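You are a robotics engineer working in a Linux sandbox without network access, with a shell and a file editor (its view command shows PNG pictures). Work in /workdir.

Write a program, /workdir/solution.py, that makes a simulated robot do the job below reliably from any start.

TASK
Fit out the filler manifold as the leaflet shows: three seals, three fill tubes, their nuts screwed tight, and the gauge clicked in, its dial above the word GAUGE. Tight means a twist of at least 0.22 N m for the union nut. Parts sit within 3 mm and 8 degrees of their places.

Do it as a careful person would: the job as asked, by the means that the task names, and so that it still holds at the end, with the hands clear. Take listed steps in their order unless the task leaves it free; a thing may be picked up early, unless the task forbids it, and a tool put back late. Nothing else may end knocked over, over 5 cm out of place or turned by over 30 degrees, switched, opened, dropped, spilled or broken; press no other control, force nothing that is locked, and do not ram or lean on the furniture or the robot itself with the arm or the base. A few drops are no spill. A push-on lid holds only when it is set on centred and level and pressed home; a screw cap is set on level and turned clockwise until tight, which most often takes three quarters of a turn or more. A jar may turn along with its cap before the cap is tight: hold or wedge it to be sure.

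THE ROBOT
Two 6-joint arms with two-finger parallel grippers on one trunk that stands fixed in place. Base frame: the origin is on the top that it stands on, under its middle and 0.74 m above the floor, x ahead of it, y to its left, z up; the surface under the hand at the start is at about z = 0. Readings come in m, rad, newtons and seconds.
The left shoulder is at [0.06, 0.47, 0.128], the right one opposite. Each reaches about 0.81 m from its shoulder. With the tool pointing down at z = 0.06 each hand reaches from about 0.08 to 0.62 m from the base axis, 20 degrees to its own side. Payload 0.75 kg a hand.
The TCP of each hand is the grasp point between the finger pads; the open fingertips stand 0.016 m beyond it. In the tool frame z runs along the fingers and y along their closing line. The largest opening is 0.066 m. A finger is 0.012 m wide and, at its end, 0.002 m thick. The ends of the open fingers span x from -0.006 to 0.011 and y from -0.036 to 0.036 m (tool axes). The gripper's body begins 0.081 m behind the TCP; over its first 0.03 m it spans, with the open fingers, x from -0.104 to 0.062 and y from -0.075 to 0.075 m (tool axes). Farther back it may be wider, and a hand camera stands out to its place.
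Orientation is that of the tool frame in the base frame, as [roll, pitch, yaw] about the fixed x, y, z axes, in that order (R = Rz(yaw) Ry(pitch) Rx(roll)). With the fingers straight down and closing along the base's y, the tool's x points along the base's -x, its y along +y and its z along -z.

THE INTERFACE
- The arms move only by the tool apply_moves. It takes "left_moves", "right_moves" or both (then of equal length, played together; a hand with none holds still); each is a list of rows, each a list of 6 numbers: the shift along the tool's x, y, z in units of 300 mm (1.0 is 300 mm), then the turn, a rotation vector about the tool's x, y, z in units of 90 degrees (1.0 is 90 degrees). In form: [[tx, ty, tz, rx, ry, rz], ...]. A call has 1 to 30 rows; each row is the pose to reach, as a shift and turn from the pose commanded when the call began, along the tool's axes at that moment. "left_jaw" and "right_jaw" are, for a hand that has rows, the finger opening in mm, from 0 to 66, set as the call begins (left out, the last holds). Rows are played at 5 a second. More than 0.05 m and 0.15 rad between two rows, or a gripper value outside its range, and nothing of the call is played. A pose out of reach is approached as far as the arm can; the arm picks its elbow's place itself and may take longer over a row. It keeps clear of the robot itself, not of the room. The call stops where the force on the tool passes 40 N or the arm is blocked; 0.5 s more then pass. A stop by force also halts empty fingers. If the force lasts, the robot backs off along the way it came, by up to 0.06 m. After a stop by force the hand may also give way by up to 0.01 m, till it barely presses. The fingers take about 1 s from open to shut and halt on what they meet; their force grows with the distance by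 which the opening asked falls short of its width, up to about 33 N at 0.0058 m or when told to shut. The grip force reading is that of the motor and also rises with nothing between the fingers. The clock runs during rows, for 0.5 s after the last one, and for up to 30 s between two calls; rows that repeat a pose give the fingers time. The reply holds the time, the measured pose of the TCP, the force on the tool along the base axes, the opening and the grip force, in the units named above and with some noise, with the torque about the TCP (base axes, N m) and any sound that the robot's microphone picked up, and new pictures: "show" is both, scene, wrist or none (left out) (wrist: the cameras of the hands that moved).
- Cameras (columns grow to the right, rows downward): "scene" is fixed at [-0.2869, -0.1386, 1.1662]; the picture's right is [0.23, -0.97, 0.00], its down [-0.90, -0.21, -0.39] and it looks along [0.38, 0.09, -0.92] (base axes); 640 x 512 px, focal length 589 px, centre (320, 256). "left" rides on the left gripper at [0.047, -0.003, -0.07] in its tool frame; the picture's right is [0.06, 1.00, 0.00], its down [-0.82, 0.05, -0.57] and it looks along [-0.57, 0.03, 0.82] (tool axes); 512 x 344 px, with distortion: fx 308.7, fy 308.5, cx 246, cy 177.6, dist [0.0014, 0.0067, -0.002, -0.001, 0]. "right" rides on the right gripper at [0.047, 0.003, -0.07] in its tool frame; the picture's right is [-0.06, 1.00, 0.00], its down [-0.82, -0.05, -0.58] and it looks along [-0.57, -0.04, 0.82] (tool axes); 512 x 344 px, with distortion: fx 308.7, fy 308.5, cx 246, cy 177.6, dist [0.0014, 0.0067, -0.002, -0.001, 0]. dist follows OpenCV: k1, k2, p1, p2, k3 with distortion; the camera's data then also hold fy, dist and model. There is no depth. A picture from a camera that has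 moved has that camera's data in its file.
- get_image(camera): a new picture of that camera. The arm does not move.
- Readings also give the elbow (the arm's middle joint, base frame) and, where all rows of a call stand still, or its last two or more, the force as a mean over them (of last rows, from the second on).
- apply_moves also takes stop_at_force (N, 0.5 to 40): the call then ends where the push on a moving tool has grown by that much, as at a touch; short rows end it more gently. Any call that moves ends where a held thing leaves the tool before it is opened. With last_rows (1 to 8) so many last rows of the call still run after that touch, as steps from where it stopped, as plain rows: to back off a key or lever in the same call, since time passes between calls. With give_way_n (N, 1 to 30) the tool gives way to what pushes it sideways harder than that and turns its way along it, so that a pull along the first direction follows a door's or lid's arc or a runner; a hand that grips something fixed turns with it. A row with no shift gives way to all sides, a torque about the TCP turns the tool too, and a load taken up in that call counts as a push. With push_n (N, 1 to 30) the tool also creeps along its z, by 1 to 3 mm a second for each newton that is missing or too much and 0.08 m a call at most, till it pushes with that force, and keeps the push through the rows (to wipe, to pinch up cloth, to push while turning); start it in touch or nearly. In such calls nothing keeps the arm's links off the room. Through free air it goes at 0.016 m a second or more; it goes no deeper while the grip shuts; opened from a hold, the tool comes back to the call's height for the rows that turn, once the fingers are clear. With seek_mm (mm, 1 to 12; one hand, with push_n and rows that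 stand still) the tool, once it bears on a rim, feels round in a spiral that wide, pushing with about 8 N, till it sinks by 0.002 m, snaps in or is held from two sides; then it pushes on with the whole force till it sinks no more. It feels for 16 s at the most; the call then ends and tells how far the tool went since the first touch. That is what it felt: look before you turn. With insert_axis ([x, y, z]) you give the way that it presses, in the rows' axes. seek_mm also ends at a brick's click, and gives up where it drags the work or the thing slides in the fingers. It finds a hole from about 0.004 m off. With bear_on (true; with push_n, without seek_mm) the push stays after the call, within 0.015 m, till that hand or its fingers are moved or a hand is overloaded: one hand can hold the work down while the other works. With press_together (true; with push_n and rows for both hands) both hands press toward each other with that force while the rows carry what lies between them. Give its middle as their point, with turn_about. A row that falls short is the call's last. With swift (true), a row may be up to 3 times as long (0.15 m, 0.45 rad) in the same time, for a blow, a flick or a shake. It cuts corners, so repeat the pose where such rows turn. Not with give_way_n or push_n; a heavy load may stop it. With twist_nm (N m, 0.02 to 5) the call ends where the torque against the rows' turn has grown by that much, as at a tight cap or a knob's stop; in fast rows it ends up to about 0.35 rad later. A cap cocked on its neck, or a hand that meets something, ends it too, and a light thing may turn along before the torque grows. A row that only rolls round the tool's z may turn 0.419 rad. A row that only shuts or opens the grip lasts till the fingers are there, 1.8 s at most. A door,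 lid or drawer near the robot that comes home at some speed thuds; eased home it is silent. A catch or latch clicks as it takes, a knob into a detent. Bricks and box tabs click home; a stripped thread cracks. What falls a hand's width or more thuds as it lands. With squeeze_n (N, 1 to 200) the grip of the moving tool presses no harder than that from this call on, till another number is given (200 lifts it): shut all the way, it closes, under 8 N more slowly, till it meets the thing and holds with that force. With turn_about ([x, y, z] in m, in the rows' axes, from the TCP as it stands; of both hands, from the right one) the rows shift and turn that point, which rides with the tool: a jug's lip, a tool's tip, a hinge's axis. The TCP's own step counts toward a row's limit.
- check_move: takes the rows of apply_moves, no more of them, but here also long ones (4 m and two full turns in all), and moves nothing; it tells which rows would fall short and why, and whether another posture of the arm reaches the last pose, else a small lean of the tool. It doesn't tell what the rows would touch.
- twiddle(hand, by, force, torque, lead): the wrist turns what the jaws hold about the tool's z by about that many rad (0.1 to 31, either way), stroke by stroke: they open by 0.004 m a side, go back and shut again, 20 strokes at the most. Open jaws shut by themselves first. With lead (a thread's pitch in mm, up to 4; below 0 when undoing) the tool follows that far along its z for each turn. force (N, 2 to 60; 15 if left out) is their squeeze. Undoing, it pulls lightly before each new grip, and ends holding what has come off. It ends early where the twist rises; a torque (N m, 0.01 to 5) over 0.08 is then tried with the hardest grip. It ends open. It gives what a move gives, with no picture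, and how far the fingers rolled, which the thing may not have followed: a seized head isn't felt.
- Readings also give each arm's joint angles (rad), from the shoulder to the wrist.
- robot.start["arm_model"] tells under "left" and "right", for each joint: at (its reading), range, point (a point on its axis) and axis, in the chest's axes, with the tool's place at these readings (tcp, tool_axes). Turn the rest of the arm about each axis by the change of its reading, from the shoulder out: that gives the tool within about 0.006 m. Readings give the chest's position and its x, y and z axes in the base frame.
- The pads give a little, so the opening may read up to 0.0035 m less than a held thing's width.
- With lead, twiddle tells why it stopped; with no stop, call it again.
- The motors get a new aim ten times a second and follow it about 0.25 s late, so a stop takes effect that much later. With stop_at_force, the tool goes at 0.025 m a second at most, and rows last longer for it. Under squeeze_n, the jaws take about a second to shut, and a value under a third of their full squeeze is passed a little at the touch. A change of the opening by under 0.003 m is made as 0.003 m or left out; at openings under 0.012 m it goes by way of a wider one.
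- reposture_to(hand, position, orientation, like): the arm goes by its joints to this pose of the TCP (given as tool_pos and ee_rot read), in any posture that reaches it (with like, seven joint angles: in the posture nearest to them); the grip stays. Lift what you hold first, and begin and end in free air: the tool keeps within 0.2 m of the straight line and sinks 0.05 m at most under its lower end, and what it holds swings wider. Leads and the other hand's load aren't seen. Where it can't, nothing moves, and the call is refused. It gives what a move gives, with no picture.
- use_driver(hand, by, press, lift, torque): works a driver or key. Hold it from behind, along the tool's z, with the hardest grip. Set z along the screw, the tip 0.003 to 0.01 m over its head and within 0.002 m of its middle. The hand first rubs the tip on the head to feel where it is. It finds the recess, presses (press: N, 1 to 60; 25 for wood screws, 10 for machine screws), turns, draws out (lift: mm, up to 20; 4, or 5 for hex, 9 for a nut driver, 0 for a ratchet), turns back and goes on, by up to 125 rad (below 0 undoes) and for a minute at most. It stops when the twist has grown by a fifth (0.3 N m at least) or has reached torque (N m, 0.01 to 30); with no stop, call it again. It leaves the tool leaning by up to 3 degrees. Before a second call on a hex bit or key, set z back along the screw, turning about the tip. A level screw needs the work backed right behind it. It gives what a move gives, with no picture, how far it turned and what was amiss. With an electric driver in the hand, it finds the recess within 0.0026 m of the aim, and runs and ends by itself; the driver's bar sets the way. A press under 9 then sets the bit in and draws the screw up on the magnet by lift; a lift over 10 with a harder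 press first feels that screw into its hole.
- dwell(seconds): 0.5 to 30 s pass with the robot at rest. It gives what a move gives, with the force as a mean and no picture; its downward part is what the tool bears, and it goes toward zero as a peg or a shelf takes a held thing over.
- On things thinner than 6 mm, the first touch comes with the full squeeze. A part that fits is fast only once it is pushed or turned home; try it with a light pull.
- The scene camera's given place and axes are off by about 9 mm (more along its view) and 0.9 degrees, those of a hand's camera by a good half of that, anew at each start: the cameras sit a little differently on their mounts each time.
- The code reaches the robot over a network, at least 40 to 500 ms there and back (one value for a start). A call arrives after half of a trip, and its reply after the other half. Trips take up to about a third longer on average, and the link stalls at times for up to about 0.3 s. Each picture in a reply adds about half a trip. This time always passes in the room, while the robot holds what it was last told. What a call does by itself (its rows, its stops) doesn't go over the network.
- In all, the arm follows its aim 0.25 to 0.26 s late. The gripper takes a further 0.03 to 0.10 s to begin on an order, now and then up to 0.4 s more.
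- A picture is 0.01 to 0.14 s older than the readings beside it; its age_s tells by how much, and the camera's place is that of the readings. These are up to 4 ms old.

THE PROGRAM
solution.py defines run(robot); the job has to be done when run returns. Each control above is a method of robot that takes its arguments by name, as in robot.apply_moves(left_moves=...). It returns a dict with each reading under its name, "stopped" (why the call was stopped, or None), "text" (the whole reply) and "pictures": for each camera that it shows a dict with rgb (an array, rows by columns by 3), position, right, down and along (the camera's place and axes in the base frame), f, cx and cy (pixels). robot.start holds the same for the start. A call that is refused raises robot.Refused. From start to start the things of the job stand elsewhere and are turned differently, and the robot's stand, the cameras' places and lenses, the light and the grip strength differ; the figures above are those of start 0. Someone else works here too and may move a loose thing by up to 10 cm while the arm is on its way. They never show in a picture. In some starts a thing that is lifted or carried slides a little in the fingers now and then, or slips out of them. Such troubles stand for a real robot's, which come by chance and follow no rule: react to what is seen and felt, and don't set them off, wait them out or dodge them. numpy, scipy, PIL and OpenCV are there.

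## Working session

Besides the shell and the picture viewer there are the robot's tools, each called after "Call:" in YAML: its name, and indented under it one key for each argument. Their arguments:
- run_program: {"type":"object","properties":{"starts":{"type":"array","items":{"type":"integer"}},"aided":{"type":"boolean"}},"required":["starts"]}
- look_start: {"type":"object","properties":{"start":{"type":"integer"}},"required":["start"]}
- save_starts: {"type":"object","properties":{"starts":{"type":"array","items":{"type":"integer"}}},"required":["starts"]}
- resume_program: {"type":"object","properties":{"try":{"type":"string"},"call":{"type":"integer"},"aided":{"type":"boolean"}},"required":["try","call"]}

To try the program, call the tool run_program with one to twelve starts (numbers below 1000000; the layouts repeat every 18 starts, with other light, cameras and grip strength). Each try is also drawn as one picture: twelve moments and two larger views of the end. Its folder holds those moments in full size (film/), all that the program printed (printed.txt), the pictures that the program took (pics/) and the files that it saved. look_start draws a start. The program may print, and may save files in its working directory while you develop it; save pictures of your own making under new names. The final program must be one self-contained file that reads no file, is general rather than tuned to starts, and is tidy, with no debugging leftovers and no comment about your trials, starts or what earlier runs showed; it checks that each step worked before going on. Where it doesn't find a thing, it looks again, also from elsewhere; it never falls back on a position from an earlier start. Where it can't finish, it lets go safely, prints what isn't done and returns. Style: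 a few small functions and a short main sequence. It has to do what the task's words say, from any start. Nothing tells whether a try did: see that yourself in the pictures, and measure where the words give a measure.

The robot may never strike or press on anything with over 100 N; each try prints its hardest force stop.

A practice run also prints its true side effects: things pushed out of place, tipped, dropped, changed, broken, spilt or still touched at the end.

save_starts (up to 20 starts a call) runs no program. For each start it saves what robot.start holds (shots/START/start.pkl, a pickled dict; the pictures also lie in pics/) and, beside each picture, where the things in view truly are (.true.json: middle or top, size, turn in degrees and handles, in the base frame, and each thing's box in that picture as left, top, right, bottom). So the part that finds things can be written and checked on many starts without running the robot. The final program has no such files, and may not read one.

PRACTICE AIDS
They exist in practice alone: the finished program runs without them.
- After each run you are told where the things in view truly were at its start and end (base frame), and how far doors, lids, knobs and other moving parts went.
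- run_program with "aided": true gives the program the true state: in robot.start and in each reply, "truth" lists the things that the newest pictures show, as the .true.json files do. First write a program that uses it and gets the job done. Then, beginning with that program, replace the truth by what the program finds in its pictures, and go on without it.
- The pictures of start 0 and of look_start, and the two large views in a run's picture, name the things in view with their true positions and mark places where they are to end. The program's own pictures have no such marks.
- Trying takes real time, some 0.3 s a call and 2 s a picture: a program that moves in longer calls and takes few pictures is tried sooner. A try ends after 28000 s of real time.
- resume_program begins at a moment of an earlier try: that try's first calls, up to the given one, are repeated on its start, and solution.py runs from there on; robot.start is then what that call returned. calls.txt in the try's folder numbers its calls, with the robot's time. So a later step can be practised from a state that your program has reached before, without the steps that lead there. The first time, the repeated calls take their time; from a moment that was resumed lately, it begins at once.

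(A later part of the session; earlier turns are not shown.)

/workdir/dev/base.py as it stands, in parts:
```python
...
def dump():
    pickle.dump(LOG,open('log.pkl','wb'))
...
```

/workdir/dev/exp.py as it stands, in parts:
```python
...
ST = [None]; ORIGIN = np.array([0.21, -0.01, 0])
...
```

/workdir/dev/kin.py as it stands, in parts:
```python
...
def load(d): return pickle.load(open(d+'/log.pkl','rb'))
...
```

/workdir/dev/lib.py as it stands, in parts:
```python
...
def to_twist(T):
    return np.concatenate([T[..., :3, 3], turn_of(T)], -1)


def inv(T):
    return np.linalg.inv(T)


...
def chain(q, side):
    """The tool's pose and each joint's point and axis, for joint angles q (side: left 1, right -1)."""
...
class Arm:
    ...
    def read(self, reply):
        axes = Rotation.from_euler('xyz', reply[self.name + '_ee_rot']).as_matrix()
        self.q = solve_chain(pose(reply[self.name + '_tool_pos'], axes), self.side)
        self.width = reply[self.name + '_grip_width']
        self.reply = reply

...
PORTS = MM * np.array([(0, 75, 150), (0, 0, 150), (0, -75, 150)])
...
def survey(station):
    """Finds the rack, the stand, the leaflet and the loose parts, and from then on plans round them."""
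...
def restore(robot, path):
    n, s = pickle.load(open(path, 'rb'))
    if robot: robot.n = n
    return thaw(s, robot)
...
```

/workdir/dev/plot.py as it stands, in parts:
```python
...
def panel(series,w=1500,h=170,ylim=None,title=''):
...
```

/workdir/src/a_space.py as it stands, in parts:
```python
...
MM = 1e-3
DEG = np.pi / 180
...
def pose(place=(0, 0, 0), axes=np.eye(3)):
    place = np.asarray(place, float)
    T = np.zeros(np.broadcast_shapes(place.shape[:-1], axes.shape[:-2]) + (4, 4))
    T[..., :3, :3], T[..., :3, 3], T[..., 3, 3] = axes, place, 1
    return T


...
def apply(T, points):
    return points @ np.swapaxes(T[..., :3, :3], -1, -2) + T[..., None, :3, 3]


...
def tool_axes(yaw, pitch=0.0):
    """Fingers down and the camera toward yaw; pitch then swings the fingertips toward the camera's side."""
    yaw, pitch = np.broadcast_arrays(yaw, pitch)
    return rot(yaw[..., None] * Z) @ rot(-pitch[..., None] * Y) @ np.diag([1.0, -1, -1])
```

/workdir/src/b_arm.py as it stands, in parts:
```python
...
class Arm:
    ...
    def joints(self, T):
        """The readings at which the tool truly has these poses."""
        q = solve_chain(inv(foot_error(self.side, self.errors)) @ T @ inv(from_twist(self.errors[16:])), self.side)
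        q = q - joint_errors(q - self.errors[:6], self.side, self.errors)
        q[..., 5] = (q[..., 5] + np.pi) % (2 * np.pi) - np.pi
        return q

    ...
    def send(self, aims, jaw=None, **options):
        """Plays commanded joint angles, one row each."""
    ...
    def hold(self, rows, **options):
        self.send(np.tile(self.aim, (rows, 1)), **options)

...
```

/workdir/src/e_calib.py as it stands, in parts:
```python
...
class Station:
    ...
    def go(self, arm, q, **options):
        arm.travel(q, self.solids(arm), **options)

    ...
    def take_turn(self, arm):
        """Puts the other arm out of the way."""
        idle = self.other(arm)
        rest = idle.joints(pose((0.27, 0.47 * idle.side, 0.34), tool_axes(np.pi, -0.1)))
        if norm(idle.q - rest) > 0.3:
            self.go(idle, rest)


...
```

```bash
cd /workdir && cat src/e_calib.py src/f_survey.py src/g_handle.py
```

```text
# ---------------------------------------------------------------- calibration

class Station:
    """What is known of the bench: the two arms, where the fixtures stand and where the parts lie."""

    def __init__(self, robot):
        self.left, self.right = self.arms = Arm(robot, 'left'), Arm(robot, 'right')
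        self.manifold = None
        self.fixtures = [box((-2000, 2000), (-2000, 2000), (0, 245)), box((480, 900), (-2000, 2000), (0, 2000))]
        self.parts = []

    def other(self, arm):
        return self.left if arm is self.right else self.right

    def solids(self, arm, but=None, other_arm=True):
        parts = [solid for part in self.parts if part is not but for solid in part.solids()]
        return ROBOT_SOLIDS + self.fixtures + parts + (self.other(arm).solids() if other_arm else [])

    def go(self, arm, q, **options):
        arm.travel(q, self.solids(arm), **options)

    def look(self, arm, q, **options):
        self.go(arm, q, rest=2, show='wrist', **options)
        return arm.view()

    def take_turn(self, arm):
        """Puts the other arm out of the way."""
        idle = self.other(arm)
        rest = idle.joints(pose((0.27, 0.47 * idle.side, 0.34), tool_axes(np.pi, -0.1)))
        if norm(idle.q - rest) > 0.3:
            self.go(idle, rest)


def viewpoints(arm, solids, targets, ranges, yaws, pitches, margin=0.025):
    """Reachable, free joint readings at which the hand camera has a target just beyond the fingertips."""
    choice = grid(np.arange(len(targets)), ranges, yaws, pitches)
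    axes = tool_axes(choice[:, 2], choice[:, 3])
    sight = np.array([0, 0, 0.035]) - arm.eye[:3, 3]
    spot = arm.eye[:3, 3] + choice[:, 1:2] * sight / norm(sight)
    q = arm.joints(pose(np.array(targets)[choice[:, 0].astype(int)] - np.einsum('nij,nj->ni', axes, spot), axes))
    q = q[arm.slack(q) > 0.04]
    return q[arm.clearance(q, solids) > margin]


def calibrate_eye(arm):
    """Finds where the hand camera sits relative to the fingers, from their outlines at several openings."""
    sights = []
    for opening in (0.044, 0.022, OPEN):
        arm.hold(6, jaw=opening, show='wrist')
        edges = finger_edges(arm.width)
        sights.append((View(arm.reply['pictures'][arm.name], arm.eye), lambda eye, edges=edges: edges))
    shifts = MM * grid(np.arange(-18, 19, 1.2), np.arange(-14, 15, 1.2), np.arange(-18, 19, 2.4))
    support = sum(edge_support(view, model(None), pose(), pose(shifts)) for view, model in sights)
    fingers, share, _ = fit_edges(sights, pose(shifts[np.argmax(support)]), [0.01] * 3 + [0.005] * 3, (6, 4, 2.5))
    note('eye', arm.name, share, to_twist(fingers) / MM)
    if share > 0.5:
        arm.eye = inv(fingers) @ arm.eye
    return share > 0.5


def solve_errors(station):
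    """Fits both arms' errors and the manifold's place to all sightings of it."""
    count = len(ERROR_SPREAD)

    def residuals(x):
        parts = [x[3:]]
        for arm, errors in zip(station.arms, x[3:].reshape(2, count) * ERROR_SPREAD):
            if arm.sightings:
                q, seen, weight = map(np.array, zip(*arm.sightings))
                twist = to_twist(inv(true_pose(q, arm.side, errors) @ arm.eye @ seen) @ flat_pose(*x[:3]))
                parts.append(np.einsum('nij,nj->ni', weight, twist).ravel())
        return np.concatenate(parts)

    x = np.r_[to_twist(station.manifold)[[0, 1, 5]], *[arm.errors / ERROR_SPREAD for arm in station.arms]]
    result = least_squares(residuals, x, loss='soft_l1', f_scale=3, x_scale='jac', max_nfev=25)
    station.manifold = flat_pose(*result.x[:3])
    station.left.errors, station.right.errors = result.x[3:].reshape(2, count) * ERROR_SPREAD
    note('solve', result.x[:3], 'rms', np.sqrt(np.mean(result.fun[2 * count:] ** 2)), abs(result.fun[2 * count:]).max())


def match_manifold(view, guess, span):
    """Fits the manifold to a picture in which it may lie up to span radians off its guess."""
    edges = manifold_edges(view.eye_in(guess))
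    steps = np.arange(-span, span + 1e-6, 0.009)
    turns = view.camera @ pose(axes=rot(grid(steps, steps, steps[::2]))) @ inv(view.camera)
    start = turns[np.argmax(edge_support(view, edges[::3], guess, turns @ guess))] @ guess
    spread = [0.03] * 3 + [0.1] * 3
    T = fit_edges([(view, manifold_edges)], start, spread, (12, 8, 5))[0]
    across = edges[np.abs(edges[:, 4]) < 0.9]
    slides = T @ pose(np.outer(np.arange(-0.05, 0.05, MM), Y))
    T, share, covariance = fit_edges([(view, manifold_edges)], slides[np.argmax(edge_support(view, across, T, slides))], spread, (6, 4, 2.5))
    return T, min(share, 0.1 + fit_edges([(view, lambda eye: across)], T, [1e-6] * 6, [2.5])[1]), covariance


def sight_manifold(station, arm, view):
    """Adds what this picture shows of the manifold to the calibration; says whether it showed it."""
    fits = []
    if station.manifold is not None:
        fits.append(match_manifold(view, station.manifold, 0.12 if len(arm.sightings) < 4 else 0.036))
    if not arm.sightings:
        guesses = search(view, MANIFOLD_MARKS, 0.004, np.arange(-180, 180, 3) * DEG, 0.6, 2)
        fits += [match_manifold(view, guess, 0.045) for guess in guesses]
    T, share, covariance = max(fits, key=lambda fit: fit[1], default=(None, 0, None))
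    note('sight', arm.name, len(fits), share, None if T is None else to_twist(T) / MM)
    if share < 0.68 or np.sum(view.shows(apply(T, MANIFOLD_EDGES[:, :3]))) < 50:
        return False
    covariance = 4 * covariance + np.diag([0.25 * MM] * 3 + [0.06 * DEG] * 3) ** 2
    arm.sightings.append((arm.q, inv(view.camera) @ T, np.linalg.cholesky(inv(covariance)).T))
    arm.pictures.append(view.picture)
    if station.manifold is None:
        station.manifold = flat_pose(*to_twist(T)[[0, 1, 5]])
    solve_errors(station)
    return True


def find_manifold(station, arm):
    """Looks along the bench from above until the hand camera is calibrated and has seen the manifold."""
    eye_known = False
    for x, y, yaw in ((0.17, 0.05, 60), (0.08, 0.05, 70), (0.25, 0.1, 50), (0.15, -0.05, 80), (0.15, 0.15, 40)):
        middle = (x, -0.03 + y * arm.side, 0.14) if station.manifold is None else station.manifold[:3, 3] + (x - 0.17, y * arm.side - 0.07, 0.14)
        options = viewpoints(arm, station.solids(arm), [middle], (0.33, 0.3), -arm.side * DEG * (yaw + np.array([0, 15, -15, 30, -30])), DEG * np.array([45, 35, 55]))
        if len(options):
            station.look(arm, options[0])
            eye_known = eye_known or calibrate_eye(arm)
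            if eye_known and sight_manifold(station, arm, arm.view()):
                return
    raise Trouble(f'the {arm.name} hand camera did not find the manifold')


def error_slopes(arm, q):
    """How the tool's pose at q, in steps of what can be seen, changes with each of the arm's errors."""
    base = inv(arm.tool(q))
    slopes = [to_twist(base @ true_pose(q, arm.side, arm.errors + step)) / 0.01 for step in 0.01 * np.diag(ERROR_SPREAD)]
    return np.stack(slopes, -1) / np.repeat([0.3 * MM, 0.12 * DEG], 3)[:, None]


def calibrate(station, arm, wanted=11):
    """Views the manifold from the postures about which the arm's calibration is least sure."""
    station.take_turn(arm)
    find_manifold(station, arm)
    tried = [arm.q]
    while len(arm.sightings) < wanted and len(tried) < 2 * wanted:
        floor = 235 if len(arm.sightings) < 4 else 180
        station.fixtures = placed(station.manifold, [box((-900, 900), (-900, 900), (0, floor)), box((170, 900), (-900, 900), (0, 270)), WALL])
        targets = apply(station.manifold, MM * grid([0], [-110, -40, 40], [137]))
        q = viewpoints(arm, station.solids(arm), targets, (0.17, 0.22, 0.3), np.arange(0, 360, 25) * DEG, np.array([-10, 5, 20, 40, 60]) * DEG)
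        known = error_slopes(arm, np.array(tried)).reshape(-1, len(ERROR_SPREAD))
        slopes = error_slopes(arm, q)
        doubt = np.einsum('nij,jk,nik->n', slopes, inv(known.T @ known + np.eye(len(ERROR_SPREAD))), slopes)
        pull = 1.5 if len(arm.sightings) < 3 else 0.12
        best = q[np.argmax(np.log(doubt) - pull * norm(q - arm.q))]
        tried.append(best)
        with contextlib.suppress(Trouble):
            sight_manifold(station, arm, station.look(arm, best))
    if len(arm.sightings) < wanted - 3:
        raise Trouble(f'the {arm.name} arm could not be calibrated')


# ---------------------------------------------------------------- finding things

NEEDED = ((SEAL, 3), (NUT, 3), (GAUGE, 1))


def find_fixture(model, views, known):
    """The pose of a fixture that agrees best with all the pictures together, or None."""
    views = [view.without(known) for view in views]
    guesses = np.array([T for view in views for T in search(view, model.marks, model.step, model.yaws, 0.62, 12)])
    if not len(guesses):
        return None
    scores = np.array([view.agreement(model.marks, guesses).mean(-1) for view in views])
    for best in np.argsort(-(np.maximum(scores - 0.4, 0) ** 3).sum(0))[:12:3]:
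        good = [(views[i], model.edges) for i in np.argsort(-scores[:, best])[:6] if scores[i, best] > 0.55]
        T, share, covariance = fit_edges(good, guesses[best], [0.01, 0.02, MM, 1e-4, 1e-4, 0.06], (12, 8, 4, 2.5))
        score = max(view.agreement(model.marks, T).mean() for view, _ in good)
        note('fixture', model.name, len(good), share, score, to_twist(T) / MM, np.sqrt(np.diag(covariance))[:2] / MM)
        if share > 0.6 and score > 0.66 and covariance[0, 0] + covariance[1, 1] < (3 * MM) ** 2:
            return T
    return None


def find_parts(model, view, fixtures):
    """Poses of the parts of one kind that this picture shows lying on the bench."""
    found, lean = [], 0.08 if model is GAUGE else 0.01
    for guess in search(view, model.marks, model.step, model.yaws, 0.68, 6):
        T, share, _ = fit_edges([(view, model.edges)], guess, [4 * MM, 4 * MM, 1.5 * MM, lean, lean, 0.1], (5, 3, 2.5))
        clear = in_sight(view.camera[:3, 3], apply(T, model.marks[:2, :3]), fixtures).all()
        if share > 0.6 and view.agreement(model.marks, T).mean() > 0.68 and clear:
            found.append(T)
    return found


def note_parts(station, view):
    """Adds the loose parts that a picture shows and that are not known yet."""
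    for model, _ in NEEDED:
        for T in find_parts(model, view, placed(station.manifold, MANIFOLD_SOLIDS)):
            if all(norm(part.pose[:3, 3] - T[:3, 3]) > 0.02 for part in station.parts):
                station.parts.append(Part(model, T))


def sweep(station, views, near=None):
    """Yields new views of the bench, each of what has been seen least so far."""
    cells = apply(station.manifold, grid(np.arange(-0.27, 0.33, 0.025), np.arange(-0.55, 0.5, 0.025), [0.01]))
    hiding = placed(station.manifold, MANIFOLD_SOLIDS) + ROBOT_SOLIDS[1:]
    cells = cells[distance(cells, hiding) > 0.01]
    worth = np.ones(len(cells)) if near is None else 0.02 + np.exp(-(norm(cells - near) / 0.12) ** 2)
    arm, views = station.right, list(views)
    for _ in range(16):
        for view in views:
            close = view.shows(cells) & (norm(cells - view.camera[:3, 3]) < 0.55)
            worth[close] *= np.where(in_sight(view.camera[:3, 3], cells[close], hiding), 0.25, 0.7)
        choices = []
        for other in station.arms:
            targets = cells[np.random.default_rng(len(views)).choice(len(cells), 14, p=worth / worth.sum())]
            q = viewpoints(other, station.solids(other, other_arm=False), targets, (0.33, 0.42), FULL_TURN[::6], np.array([0, 25, 45]) * DEG)
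            local = apply(inv(other.tool(q) @ other.eye), cells)
            frame = View(other.pictures[0], pose(), finger_outlines(other.eye, OPEN))
            gain = (frame.shows(local) & (norm(local) < 0.5)) @ worth / (1 + 0.12 * norm(q - other.q)) * (1 if other is arm else 0.7)
            choices += [(gain.max(), other, q[np.argmax(gain)])] if len(q) else []
        _, arm, q = max(choices, key=lambda choice: choice[0])
        station.take_turn(arm)
        views = [station.look(arm, q, jaw=OPEN)]
        yield views[0]


def survey(station):
    """Finds the rack, the stand, the leaflet and the loose parts, and from then on plans round them."""
    views = [View(picture, arm.tool(q) @ arm.eye, finger_outlines(arm.eye, OPEN))
             for arm in station.arms for picture, (q, _, _) in zip(arm.pictures, arm.sightings)]
    for view in views:
        note_parts(station, view)
    found, known = {}, placed(station.manifold, MANIFOLD_SOLIDS + [WALL])
    for view in sweep(station, views):
        note_parts(station, view)
        views = views[-11:] + [view]
        for model in (LEAFLET, RACK, STAND):
            masked = known + ROBOT_SOLIDS[1:] + [solid for part in station.parts for solid in part.solids()]
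            if model.name not in found and search(view.without(masked), model.marks, model.step, model.yaws, 0.64, 1):
                T = find_fixture(model, views, masked)
                if T is not None:
                    found[model.name] = T
                    known = known + placed(T, model.solids)
        note('survey', list(found), [part.model.name for part in station.parts])
        if len(found) == 3 and all(sum(part.model is model for part in station.parts) >= count for model, count in NEEDED):
            break
    if RACK.name not in found or LEAFLET.name not in found:
        raise Trouble('the tube rack or the leaflet was not found')
    station.fixtures = known
    station.stand = found.get(STAND.name)
    station.parts += [Part(TUBE, found[RACK.name] @ pose(hole)) for hole in RACK_HOLES]


# ---------------------------------------------------------------- handling parts

PAD = MM * np.array([3, 0, 12])
TIP_CORNERS = FINGER_OUTLINE[1:3]


def upright_grip(pitch, lowest):
    """The tool's pose on an upright round part: pads on its axis, fingertips down to the given height."""
    axes = tool_axes(0, pitch)
    drop = ((TIP_CORNERS - PAD) @ np.swapaxes(axes, -1, -2))[..., 2].min(-1)
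    return pose((lowest - drop)[..., None] * Z - axes @ PAD, axes)


def raised(T, height):
    return pose(height * Z) @ T


def merit(station, arm, tools, heights, width, but, load=NO_BALLS):
    """How good each tool pose is for going straight up and down: free of things and within reach."""
    worst = np.full(len(tools), 0.0)
    table, *solids = station.solids(arm, but, other_arm=False)
    for height in heights:
        q = arm.joints(raised(tools, height))
        score = np.where(arm.slack(q) > 0.02, np.minimum(arm.slack(q) - 0.25, 0) * 2, -np.inf)
        ok = np.isfinite(score + worst)
        room = arm.clearance(q[ok], solids + placed(pose(-0.015 * Z), [table]), width, load)
        score[ok] += np.where(room > 0.003, np.minimum(room - 0.015, 0) * 60, -np.inf)
        worst = np.minimum(worst, score)
    return worst


def in_hand(arm, model, held, spread=(3 * MM, 1.5 * MM, 3 * MM, 0.03, 0.1, 0.02)):
    """Measures the pose of the held part in the tool's frame from the newest picture."""
    view = arm.view()
    T, share, covariance = fit_edges([(view, model.edges)], arm.tool() @ held, spread, (12, 8, 4, 2.5))
    note('in hand', share, to_twist(inv(held) @ inv(arm.tool()) @ T) / MM, np.sqrt(np.diag(covariance)) / MM, 'w', arm.width)
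    return inv(arm.tool()) @ T, share


# How each round part is held: fingertip height, width, squeeze, how far it is lifted and lowered, tool pitches.
Hold = collections.namedtuple('Hold', 'lowest width squeeze rise drop pitches balls')
HOLDS = {
    'seal': Hold(3 * MM, 0.024, 6, 0.035, 0.025, [0, 12, -12, 24, -24, 34], [(0, 0, 5, 12)]),
    'nut': Hold(5 * MM, 0.04, 20, 0.045, 0.055, [0, 12, -12, 24, -24, 34], [(0, 0, 15, 20)]),
    'tube': Hold(0.142, 0.012, 200, 0.065, 0.15, [0, 15, 25, 35, 45, 55, 65], [(0, 0, z, 7) for z in range(5, 140, 15)]),
}
SPINS = pose(axes=rot(FULL_TURN[::2, None] * Z))
GAP = 0.016


def load_balls(hold, held):
    balls = MM * np.array(hold.balls)
    return np.c_[apply(held, balls[:, :3]), balls[:, 3]]


def plan_carry(station, part, goal, arms):
    """The best arm and tool poses for taking an upright part and for setting it at the goal, or None."""
    hold, best = HOLDS[part.model.name], (-np.inf, None)
    for arm, pitch in itertools.product(arms, hold.pitches):
        grips = SPINS @ upright_grip(pitch * DEG, hold.lowest)
        takes, puts = pose(part.pose[:3, 3]) @ grips, pose(goal) @ grips
        first = merit(station, arm, takes, (0, 0.02, hold.rise), hold.width + GAP, part)
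        if first.max() - abs(pitch) / 60 > best[0]:
            second = merit(station, arm, puts, (0, hold.drop / 2, hold.drop), hold.width + GAP, part)
            total = first[:, None] + second - abs(pitch) / 60 - 0.04 * norm(arm.joints(takes)[:, None] - arm.joints(puts))
            i, j = np.unravel_index(np.argmax(total), total.shape)
            if total[i, j] > best[0]:
                best = total[i, j], (arm, takes[i], puts[j])
    note('plan', part.model.name, best[0], best[1] and (best[1][0].name, best[1][0].joints(best[1][1]), best[1][0].joints(best[1][2]), np.arccos(-best[1][1][2, 2]) / DEG))
    return best[1]
```

```bash
cd /workdir && cat dev/build.sh dev/hook.py dev/exp.py dev/x2.py dev/show.py dev/sv.py
```

```text
#!/bin/bash
cd /workdir; cat src/*.py dev/hook.py > dev/lib.py; cat dev/lib.py dev/exp.py dev/$1.py > solution.py; python3 -m py_compile solution.py && wc -l solution.py
# ---- development harness
import pickle, sys, time, os, traceback
np.set_printoptions(precision=3, suppress=True, linewidth=200)
_log = open('notes.txt', 'w') if __name__ != 'lib' else sys.stdout
ROBOT = [None]
def note(*a):
    a = [round(float(x), 4) if isinstance(x, (float, np.floating)) else x for x in a]
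    print('[%s]' % (ROBOT[0].n if ROBOT[0] else ''), *a, file=_log, flush=True)
class Proxy:
    def __init__(s, robot, n=0):
        s.robot, s.n, s.start, s.Refused = robot, n, robot.start, robot.Refused
    def __getattr__(s, name):
        if name.startswith('__'): raise AttributeError(name)
        def call(**kw):
            r = getattr(s.robot, name)(**kw); s.n += 1
            if r.get('truth'): s.truth = r['truth']
            extra = [l for l in r['text'].split('\n') if not l.startswith(('t:', 'left', 'right', 'chest'))]
            if extra or r['stopped']: note(name, 'TEXT', extra, r['stopped'])
            with open('calls.pkl', 'ab') as f: pickle.dump((s.n, name, kw, r), f)
            return r
        return call
VIEWS = []
_view = Arm.view
def _logged_view(self):
    v = _view(self)
    with open('views.pkl', 'ab') as f: pickle.dump((ROBOT[0].n, self.name, v.picture, self.q, self.width, self.eye, self.errors, v.camera), f)
    return v
Arm.view = _logged_view
def freeze(x):
    if isinstance(x, Model): return {'__model': x.name}
    if isinstance(x, (list, tuple)): return type(x)(freeze(y) for y in x)
    if type(x).__name__ in ('Arm', 'Station', 'Part'): return {'__cls': type(x).__name__, **{k: freeze(v) for k, v in vars(x).items() if k not in ('robot', 'reply', 'left', 'right')}}
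    return x
def thaw(x, robot):
    if isinstance(x, dict) and '__model' in x: return [m for m in (SEAL, NUT, TUBE, GAUGE) if m.name == x['__model']][0]
    if isinstance(x, (list, tuple)): return type(x)(thaw(y, robot) for y in x)
    if isinstance(x, dict) and '__cls' in x:
        o = object.__new__(globals()[x['__cls']]); vars(o).update({k: thaw(v, robot) for k, v in x.items() if k != '__cls'})
        if x['__cls'] == 'Arm': o.robot = robot; o.reply = robot.start if robot else None
        if x['__cls'] == 'Station': o.left, o.right = o.arms
        return o
    return x
def checkpoint(station, name):
    pickle.dump((ROBOT[0].n, freeze(station)), open(name + '.ck', 'wb')); note('CHECKPOINT', name)
def restore(robot, path):
    n, s = pickle.load(open(path, 'rb'))
    if robot: robot.n = n
    return thaw(s, robot)
def harness(main):
    def run(robot):
        ROBOT[0] = robot = Proxy(robot); t = time.time()
        try: main(robot)
        except Exception: note(traceback.format_exc()); print(traceback.format_exc()[-160:])
        note('real', time.time() - t, 'cpu', time.process_time())
    return run
def log(arm, tag, goal=None):
    r = arm.reply; h = arm.name
    note(tag, 'pos', (inv(ST[0].manifold) @ arm.tool())[:3, 3] / MM, 'miss', '' if goal is None else arm.miss(goal) / MM, 'lag', (arm.aim - arm.q) / MM, 'F', r.get(h + '_mean force', r[h + '_ft_force']), 'w', arm.width, r[h + '_grip_force'])
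def truth(name):
    M0 = ST[0].manifold
    return [(np.round((np.array(t['centre']) - ORIGIN) / MM).astype(int).tolist(), t['tilt'], t['yaw']) for t in ROBOT[0].truth if t['name'] == name]
ST = [None]; ORIGIN = np.array([0.21, -0.01, 0])
def xpick(st, part, goal, arms=None):
    hold = HOLDS[part.model.name]
    arm, take, put = plan_carry(st, part, goal, arms or st.arms)
    st.take_turn(arm)
    grip = inv(pose(part.pose[:3, 3])) @ take
    view = st.look(arm, arm.joints(raised(take, 0.035)), jaw=hold.width + GAP)
    T, share, cov = fit_edges([(view, part.model.edges)], pose(part.pose[:3, 3]), [4 * MM, 4 * MM, 1.5 * MM, 0.005, 0.005, 1e-3], (14, 8, 4, 2.5))
    note('refit', share, (T[:3, 3] - part.pose[:3, 3]) / MM, np.sqrt(np.diag(cov)) / MM)
    part.pose = pose(T[:3, 3]); take = part.pose @ grip
    for h in (0.02, 0.012, 0.005, 0, 0):
        arm.glide(raised(take, h)); log(arm, 'down', raised(take, h))
    arm.hold(8, jaw=0, squeeze_n=hold.squeeze); log(arm, 'shut', take)
    held = inv(arm.tool()) @ part.pose
    arm.glide(raised(take, hold.rise), rest=2, show='wrist'); log(arm, 'lift', raised(take, hold.rise))
    return arm, held, put @ inv(grip)
@harness
def run(robot):
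    ST[0] = st = restore(robot, '../011_start0/survey.ck')
    st.parts = [p for p in st.parts if p.pose[1, 3] < 0.5]
    seals = sorted([p for p in st.parts if p.model is SEAL], key=lambda p: p.pose[1, 3])
    for part, port, sq in zip(seals, apply(st.manifold, PORTS)[::-1], (6, 15, 3)):
        HOLDS['seal'] = HOLDS['seal']._replace(squeeze=sq); hold = HOLDS['seal']
        arm, held, goal = xpick(st, part, port)
        held, share = in_hand(arm, SEAL, held)
        st.parts.remove(part)
        put = goal @ inv(held)
        st.look(arm, arm.joints(raised(put, 0.025)))
        held, share = in_hand(arm, SEAL, held); put = goal @ inv(held)
        for h in (0.012, 0.006, 0.003, 0.003):
            arm.glide(raised(put, h)); log(arm, 'above', raised(put, h))
        arm.hold(1, show='wrist'); arm.view()
        aim0, T0 = arm.aim.copy(), chain(arm.aim, arm.side)[0]
        for d in (3, 6, 9, 12, 16, 20, 26):
            arm.send(np.tile(solve_chain(raised(T0, -d * MM), arm.side), (3, 1))); log(arm, 'press %d' % d, put)
        arm.hold(1, show='wrist'); in_hand(arm, SEAL, held)
        arm.send(np.tile(solve_chain(raised(T0, -6 * MM), arm.side), (3, 1))); log(arm, 'ease', put)
        arm.hold(5, jaw=0.034); log(arm, 'open', put)
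        arm.glide(raised(put, 0.03), rest=2, show='wrist'); view = arm.view()
        T, share, cov = fit_edges([(view, SEAL.edges)], goal, [3 * MM] * 3 + [0.05, 0.05, 1e-3], (12, 8, 4, 2.5))
        note('seal', share, to_twist(inv(pose(port)) @ T) / MM, truth('tube seal'))
        checkpoint(st, 'seal%d' % sq)
import sys; sys.path.insert(0,'dev')
from lib import *
from mont import mont
def overlay(view, sets, scale=1, text='', crop=None):
    im=cv2.resize(view.picture['rgb'][:,:,::-1],None,fx=scale,fy=scale,interpolation=cv2.INTER_CUBIC)
    for P,col in sets:
        for u in (view.pixels(P) if P.shape[-1]==3 else P):
            if np.all(np.abs(u)<3000): cv2.circle(im,tuple(np.round(((u+.5)*scale-.5)*16).astype(int)),14,col,-1,cv2.LINE_AA,4)
    if crop is not None:
        c,h=crop; u=np.int32(view.pixels(np.array(c))*scale); h=int(h*scale); im=np.pad(im,((h,h),(h,h),(0,0))); u=np.clip(u,0,np.array(im.shape[1::-1])-2*h); im=im[u[1]:u[1]+2*h,u[0]:u[0]+2*h]
    im=im[::-1,::-1].copy(); cv2.putText(im,str(text),(5,15),0,0.5,(0,255,255),1); return im
def stream(f):
    out=[]
    with open(f,'rb') as h:
        while True:
            try: out.append(pickle.load(h))
            except EOFError: return out
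def views(run):
    V={}
    for n,name,pic,q,w,eye,err,cam in stream(run+'/views.pkl'):
        v=View(pic,cam,finger_outlines(eye,w)); v.name,v.q,v.w,v.eye,v.err,v.n=name,q,w,eye,err,n; V[n]=v
    return V
R_,G_,B_,Y_=(0,0,255),(0,255,0),(255,100,0),(0,255,255)
import sys; sys.path.insert(0,'dev')
from show import *
V=views(sys.argv[1]); ns=[int(a) for a in sys.argv[4:]] or list(V)
print(list(V)); mont([overlay(V[n],[],1,n) for n in ns],'v/m.png',int(sys.argv[2]),scale=float(sys.argv[3]))
```

```bash
cd /workdir && cat dev/plot.py | head -30; cat > dev/x3.py <<'EOF'
@harness
def run(robot):
    ST[0] = st = restore(robot, '../011_start0/survey.ck')
    st.parts = [p for p in st.parts if p.pose[1, 3] < 0.5]
    out = []
    for arm, port, yaw in ((st.right, 2, 90), (st.left, 0, -90)):
        st.take_turn(arm)
        T = pose(apply(st.manifold, PORTS)[port] + 0.06 * Z, tool_axes(yaw * DEG, 0))
        st.go(arm, arm.joints(T))
        rec = lambda tag: out.append((arm.name, tag, arm.reply['t'], arm.aim.copy(), arm.q.copy(), np.array(arm.reply[arm.name + '_ft_force'])))
        rec('arrive')
        for k in range(6):
            arm.hold(1); rec('creep')
        unit = MM * np.array([1, 2.5, 2, 1.2, 1.5, 1])
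        base = arm.aim.copy()
        seq = list(range(1, 13)) + list(range(11, -13, -1)) + list(range(-11, 13)) + [8, 4, 0, -4, -8, -12, -6, 0, 6, 12, 0, -12, 12, -12, 0]
        for k in seq:
            arm.send((base + k * unit)[None]); rec('stair')
        for k in range(4):
            arm.hold(3); rec('creep')
    pickle.dump(out, open('sysid.pkl', 'wb'))
EOF
dev/build.sh x3
```

```text
import cv2,numpy as np
def panel(series,w=1500,h=170,ylim=None,title=''):
    im=np.full((h,w,3),255,np.uint8); xs=np.concatenate([s[0] for s in series]); ys=np.concatenate([s[1] for s in series])
    x0,x1=xs.min(),xs.max(); y0,y1=ylim or (ys.min(),ys.max())
    f=lambda x,y:(int(40+(x-x0)/(x1-x0+1e-9)*(w-50)),int(h-8-(np.clip(y,y0,y1)-y0)/(y1-y0+1e-9)*(h-16)))
    for y in np.linspace(y0,y1,5): cv2.line(im,f(x0,y),f(x1,y),(220,220,220)); cv2.putText(im,'%.3g'%y,(0,f(x0,y)[1]+4),0,.35,(0,0,0))
    for (x,y),c in zip(series,[(255,0,0),(0,0,255),(0,160,0),(200,0,200)]):
        P=[f(a,b) for a,b in zip(x,y)]; cv2.polylines(im,[np.array(P)],False,c,1,cv2.LINE_AA)
        for p in P: cv2.circle(im,p,2,c,-1)
    cv2.putText(im,title,(50,14),0,.45,(0,0,0)); return im
1144 solution.py
```

Call:
resume_program:
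  try: "011_start0"
  call: 54
  aided: true

```text
start 0: the program ran to its end; ended at 383 s after 173 calls; force stops 0; side effects: none; picture: runs/013_start0/film.png
truly, at the start (base frame, m): tube seal middle [0.374, -0.033, 0.005], turned 160.0 degrees; fill tube middle [0.135, 0.26, 0.089], turned -90.0 degrees; tube seal middle [0.085, -0.097, 0.005], turned 148.0 degrees; fill tube middle [0.2, 0.26, 0.089], turned -90.0 degrees; tube seal middle [0.102, -0.197, 0.005], turned 59.0 degrees; fill tube middle [0.265, 0.26, 0.089], turned -90.0 degrees; union nut middle [0.091, -0.31, 0.012], turned -39.0 degrees; union nut middle [0.201, -0.285, 0.012], turned -139.0 degrees; union nut middle [0.015, -0.246, 0.012], turned 47.0 degrees; pressure gauge middle [0.275, -0.48, 0.012], turned 135.0 degrees; leaflet middle [0.462, -0.394, 0.133], turned -89.0 degrees
truly, at the end (base frame, m): tube seal middle [0.374, -0.033, 0.005], turned 160.0 degrees; fill tube middle [0.135, 0.26, 0.089], turned -90.0 degrees; tube seal middle [0.085, -0.097, 0.005], turned 148.0 degrees; fill tube middle [0.2, 0.26, 0.089], turned -90.0 degrees; tube seal middle [0.102, -0.197, 0.005], turned 59.0 degrees; fill tube middle [0.265, 0.26, 0.089], turned -90.0 degrees; union nut middle [0.091, -0.31, 0.012], turned -39.0 degrees; union nut middle [0.201, -0.285, 0.012], turned -139.0 degrees; union nut middle [0.015, -0.246, 0.012], turned 47.0 degrees; pressure gauge middle [0.275, -0.48, 0.012], turned 135.0 degrees; leaflet middle [0.462, -0.394, 0.133], turned -89.0 degrees
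```

```bash
cd /workdir && cat > dev/t11.py <<'EOF'
import sys,pickle; sys.path.insert(0,'dev')
from plot import *
D=pickle.load(open(sys.argv[1],'rb'))
cols=[]
for name in ('right','left'):
    d=[x for x in D if x[0]==name]
    aim=np.array([x[3] for x in d]); q=np.array([x[4] for x in d]); n=np.arange(len(d))
    print(name,q[0].round(2),'lag0',((aim-q)[0]*1e3).round(1))
    cols.append(np.vstack([panel([(n,(aim-aim[0])[:,j]*1e3),(n,(q-aim[0])[:,j]*1e3),(n,(aim-q)[:,j]*1e3)],w=800,h=190,title=f'{name} j{j+1} aim(b) q(r) lag(g)') for j in range(6)]))
cv2.imwrite('v/m.png',np.hstack(cols))
EOF
python3 dev/t11.py runs/013_start0/sysid.pkl
```

```text
right [1.17 0.2  1.37 0.03 1.63 2.76] lag0 [ 11.8 -13.2  -3.6   2.2  -3.4  13.1]
left [1.2  0.25 1.31 0.01 1.61 2.73] lag0 [  9.6  -7.1 -25.2  -7.7  -1.3   6.6]
```

View /workdir/v/m.png

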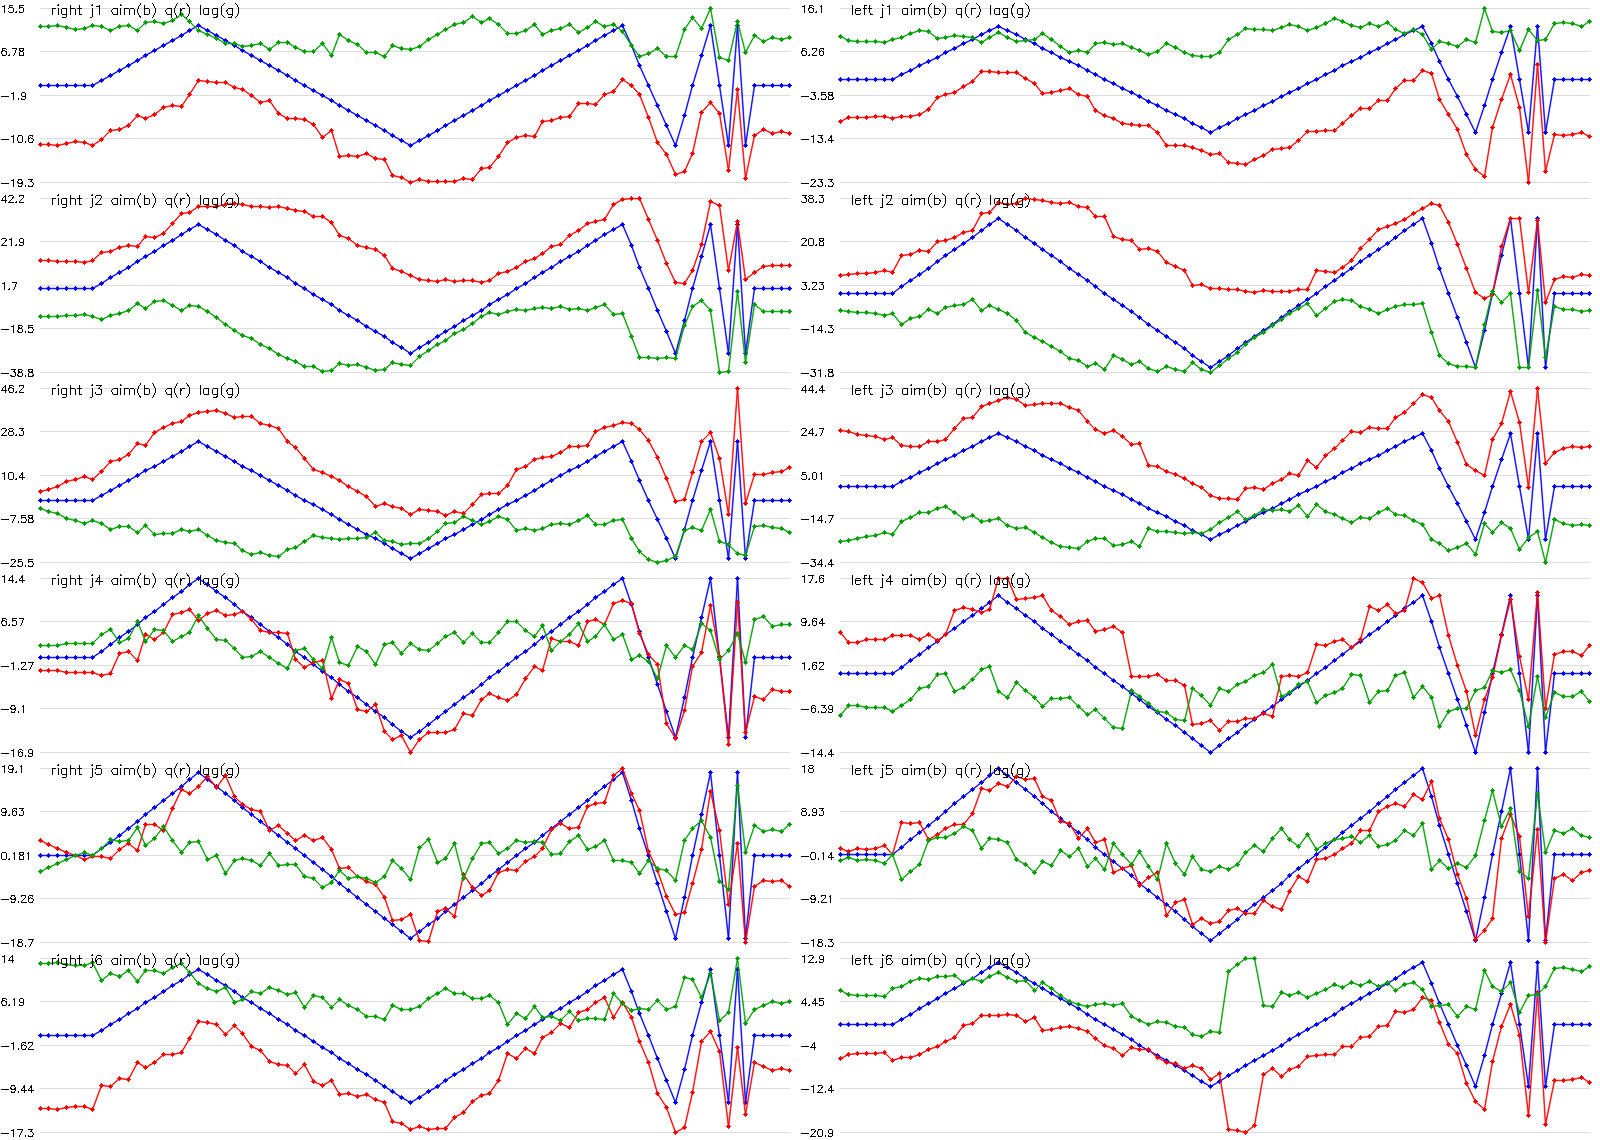

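```bash
cd /workdir && cat > dev/x3.py <<'EOF'
@harness
def run(robot):
    ST[0] = st = restore(robot, '../011_start0/survey.ck')
    st.parts = [p for p in st.parts if p.pose[1, 3] < 0.5]
    out = []
    rng = np.random.default_rng(0)
    for arm, port, yaw in ((st.right, 2, 90), (st.left, 0, -90)):
        st.take_turn(arm)
        T = pose(apply(st.manifold, PORTS)[port] + 0.06 * Z, tool_axes(yaw * DEG, 0))
        st.go(arm, arm.joints(T))
        rec = lambda tag: out.append((arm.name, tag, arm.reply['t'], arm.aim.copy(), arm.q.copy(), np.array(arm.reply[arm.name + '_ft_force']), np.array(arm.reply[arm.name + '_joint angles'])))
        rec('arrive')
        base = arm.aim.copy()
        band = MM * np.array([3, 14, 7, 3, 3, 3])
        if arm is st.right:
            for k in range(12):
                arm.hold(1); rec('creep')
            for k in range(12):
                arm.send((arm.aim + 1e-6 * rng.normal(size=6))[None]); rec('tiny')
            for j in (5, 0, 4, 2):
                for k in list(range(1, 9)) + list(range(7, -1, -1)):
                    arm.send((base + np.eye(6)[j] * k * 2 * MM)[None]); rec('single')
        else:
            for k in range(24):
                off = rng.normal(size=6) * band * 2
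                arm.send((base + off)[None]); rec('off')
                amp = np.array([1.6, -1.4, 1.2, -1.0, 0.8, -0.6, 0.3, 0]) if k < 12 else np.repeat([1.4, -1.2, 1.0, -0.8, 0.5, 0], 2)
                arm.send(base + amp[:, None] * band); rec('dither')
                arm.hold(1); rec('creep')
    pickle.dump(out, open('sysid.pkl', 'wb'))
EOF
dev/build.sh x3
```

```text
1153 solution.py
```

Call:
resume_program:
  try: "011_start0"
  call: 54

```text
start 0: the program ran to its end; ended at 413 s after 163 calls; force stops 0; side effects: none; picture: runs/014_start0/film.png
truly, at the start (base frame, m): tube seal middle [0.374, -0.033, 0.005], turned 160.0 degrees; fill tube middle [0.135, 0.26, 0.089], turned -90.0 degrees; tube seal middle [0.085, -0.097, 0.005], turned 148.0 degrees; fill tube middle [0.2, 0.26, 0.089], turned -90.0 degrees; tube seal middle [0.102, -0.197, 0.005], turned 59.0 degrees; fill tube middle [0.265, 0.26, 0.089], turned -90.0 degrees; union nut middle [0.091, -0.31, 0.012], turned -39.0 degrees; union nut middle [0.201, -0.285, 0.012], turned -139.0 degrees; union nut middle [0.015, -0.246, 0.012], turned 47.0 degrees; pressure gauge middle [0.275, -0.48, 0.012], turned 135.0 degrees; leaflet middle [0.462, -0.394, 0.133], turned -89.0 degrees
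truly, at the end (base frame, m): tube seal middle [0.374, -0.033, 0.005], turned 160.0 degrees; fill tube middle [0.135, 0.26, 0.089], turned -90.0 degrees; tube seal middle [0.085, -0.097, 0.005], turned 148.0 degrees; fill tube middle [0.2, 0.26, 0.089], turned -90.0 degrees; tube seal middle [0.102, -0.197, 0.005], turned 59.0 degrees; fill tube middle [0.265, 0.26, 0.089], turned -90.0 degrees; union nut middle [0.091, -0.31, 0.012], turned -39.0 degrees; union nut middle [0.201, -0.285, 0.012], turned -139.0 degrees; union nut middle [0.015, -0.246, 0.012], turned 47.0 degrees; pressure gauge middle [0.275, -0.48, 0.012], turned 135.0 degrees; leaflet middle [0.462, -0.394, 0.133], turned -89.0 degrees
```

```bash
cd /workdir && python3 dev/t11.py runs/014_start0/sysid.pkl; ls runs/014_start0; tail -3 runs/014_start0/calls.txt | cut -c1-300
```

```text
right [1.17 0.2  1.37 0.03 1.63 2.76] lag0 [ 12.3 -14.2  -2.7   2.2  -3.2  13.5]
left [1.2  0.25 1.3  0.01 1.61 2.73] lag0 [ 10.9  -8.7 -22.6  -5.7  -1.6  12. ]
calls.pkl
calls.txt
film
film.png
notes.txt
pics
printed.txt
solution.py
sysid.pkl
215 408.8 s apply_moves
216 412.0 s apply_moves
217 413.0 s apply_moves
```

View /workdir/v/m.png

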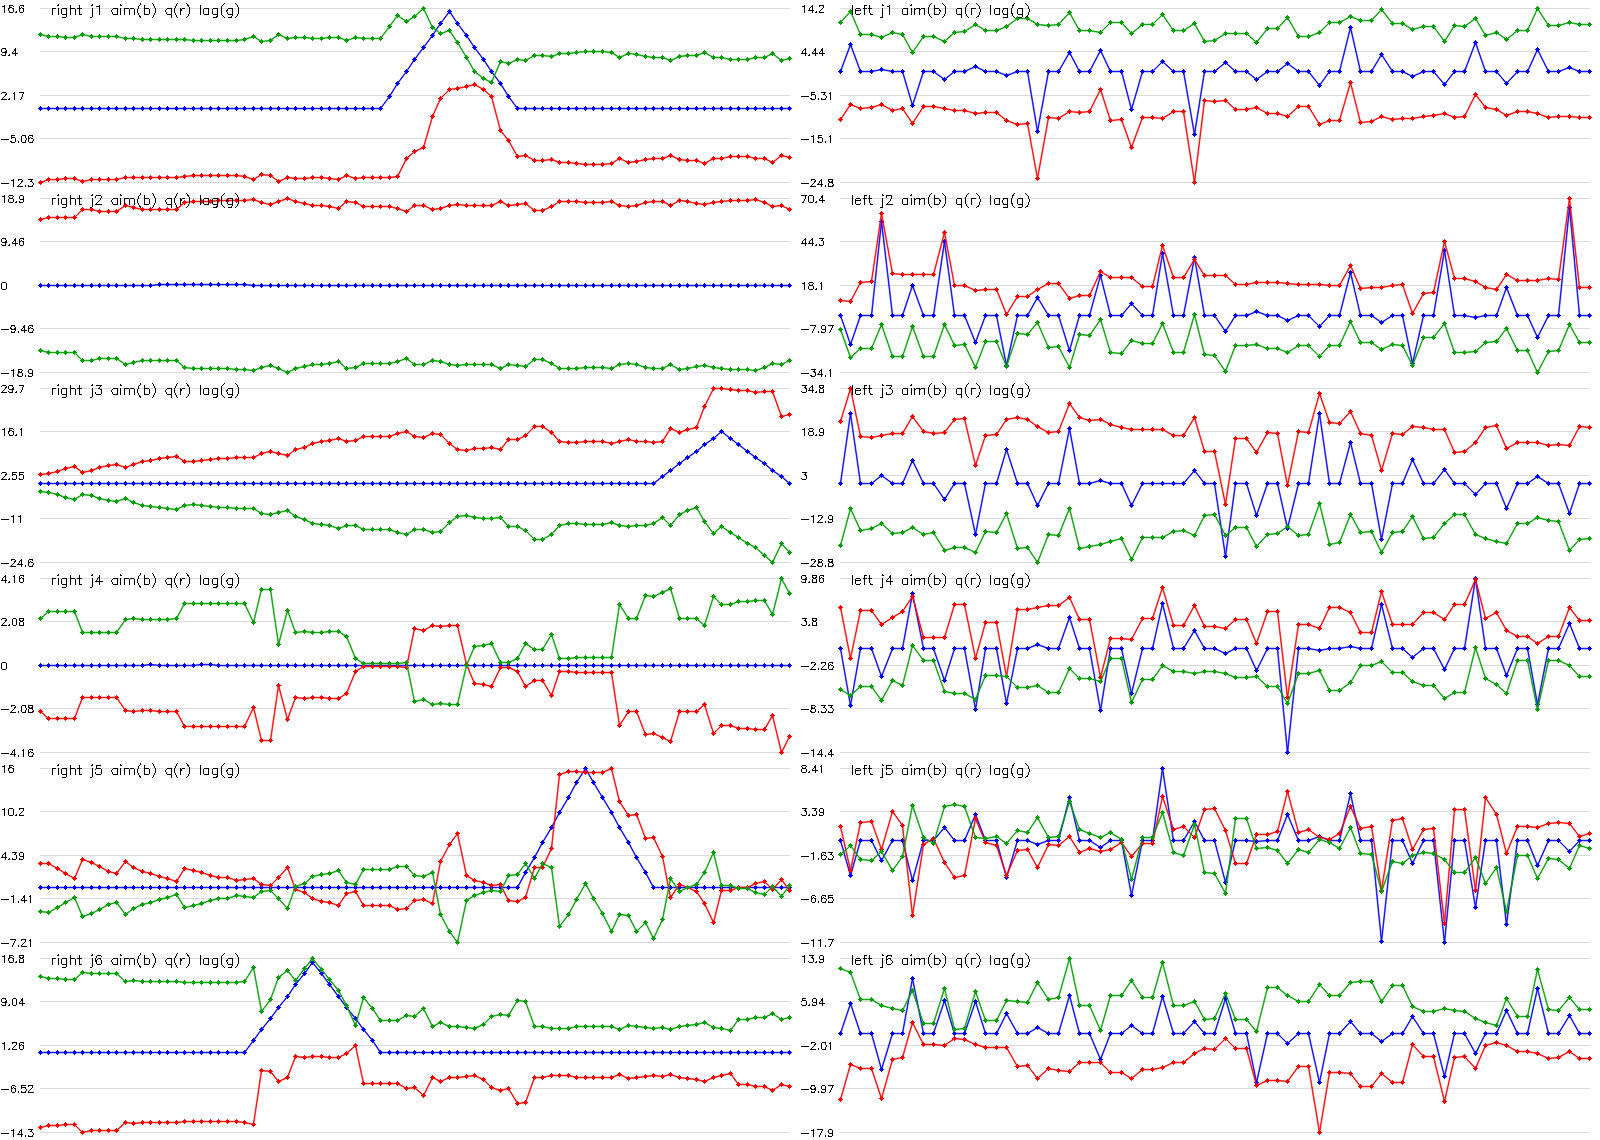

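```bash
cd /workdir && cat > dev/t12.py <<'EOF'
import sys,pickle; sys.path.insert(0,'dev')
from plot import *
from lib import *
D=pickle.load(open(sys.argv[1],'rb'))
cols=[]
for name,side in (('right',-1),('left',1)):
    d=[x for x in D if x[0]==name]
    aim=np.array([x[3] for x in d]); q=np.array([x[4] for x in d]); n=np.arange(len(d))
    A=chain(aim,side)[0]; Q=chain(q,side)[0]
    a=to_twist(inv(A[0])@A)*1e3; b=to_twist(inv(Q[0])@Q)*1e3
    if len(d[0])>6: print('joint reading - q', (np.array([x[6] for x in d])[:,[0,1,3,4,5,6]]-q).std(0)*1e3)
    for tag in ('dither',):
        k=np.array([x[1]==tag for x in d])
        if k.any(): print(b[k][:12].std(0), b[k][12:].std(0))
    cols.append(np.vstack([panel([(n,a[:,j]),(n,b[:,j])],w=800,h=150,title=f'{name} tool {"x y z rx ry rz".split()[j]} aim(b) read(r)') for j in range(6)]))
cv2.imwrite('v/m.png',np.hstack(cols))
EOF
python3 dev/t12.py runs/014_start0/sysid.pkl
```

```text
joint reading - q [0.497 0.722 0.96  0.773 1.082 0.827]
joint reading - q [0.678 0.828 0.977 0.843 0.955 0.784]
[0.743 0.502 1.507 1.543 3.952 1.567] [0.729 0.613 0.688 1.751 2.257 1.969]
```

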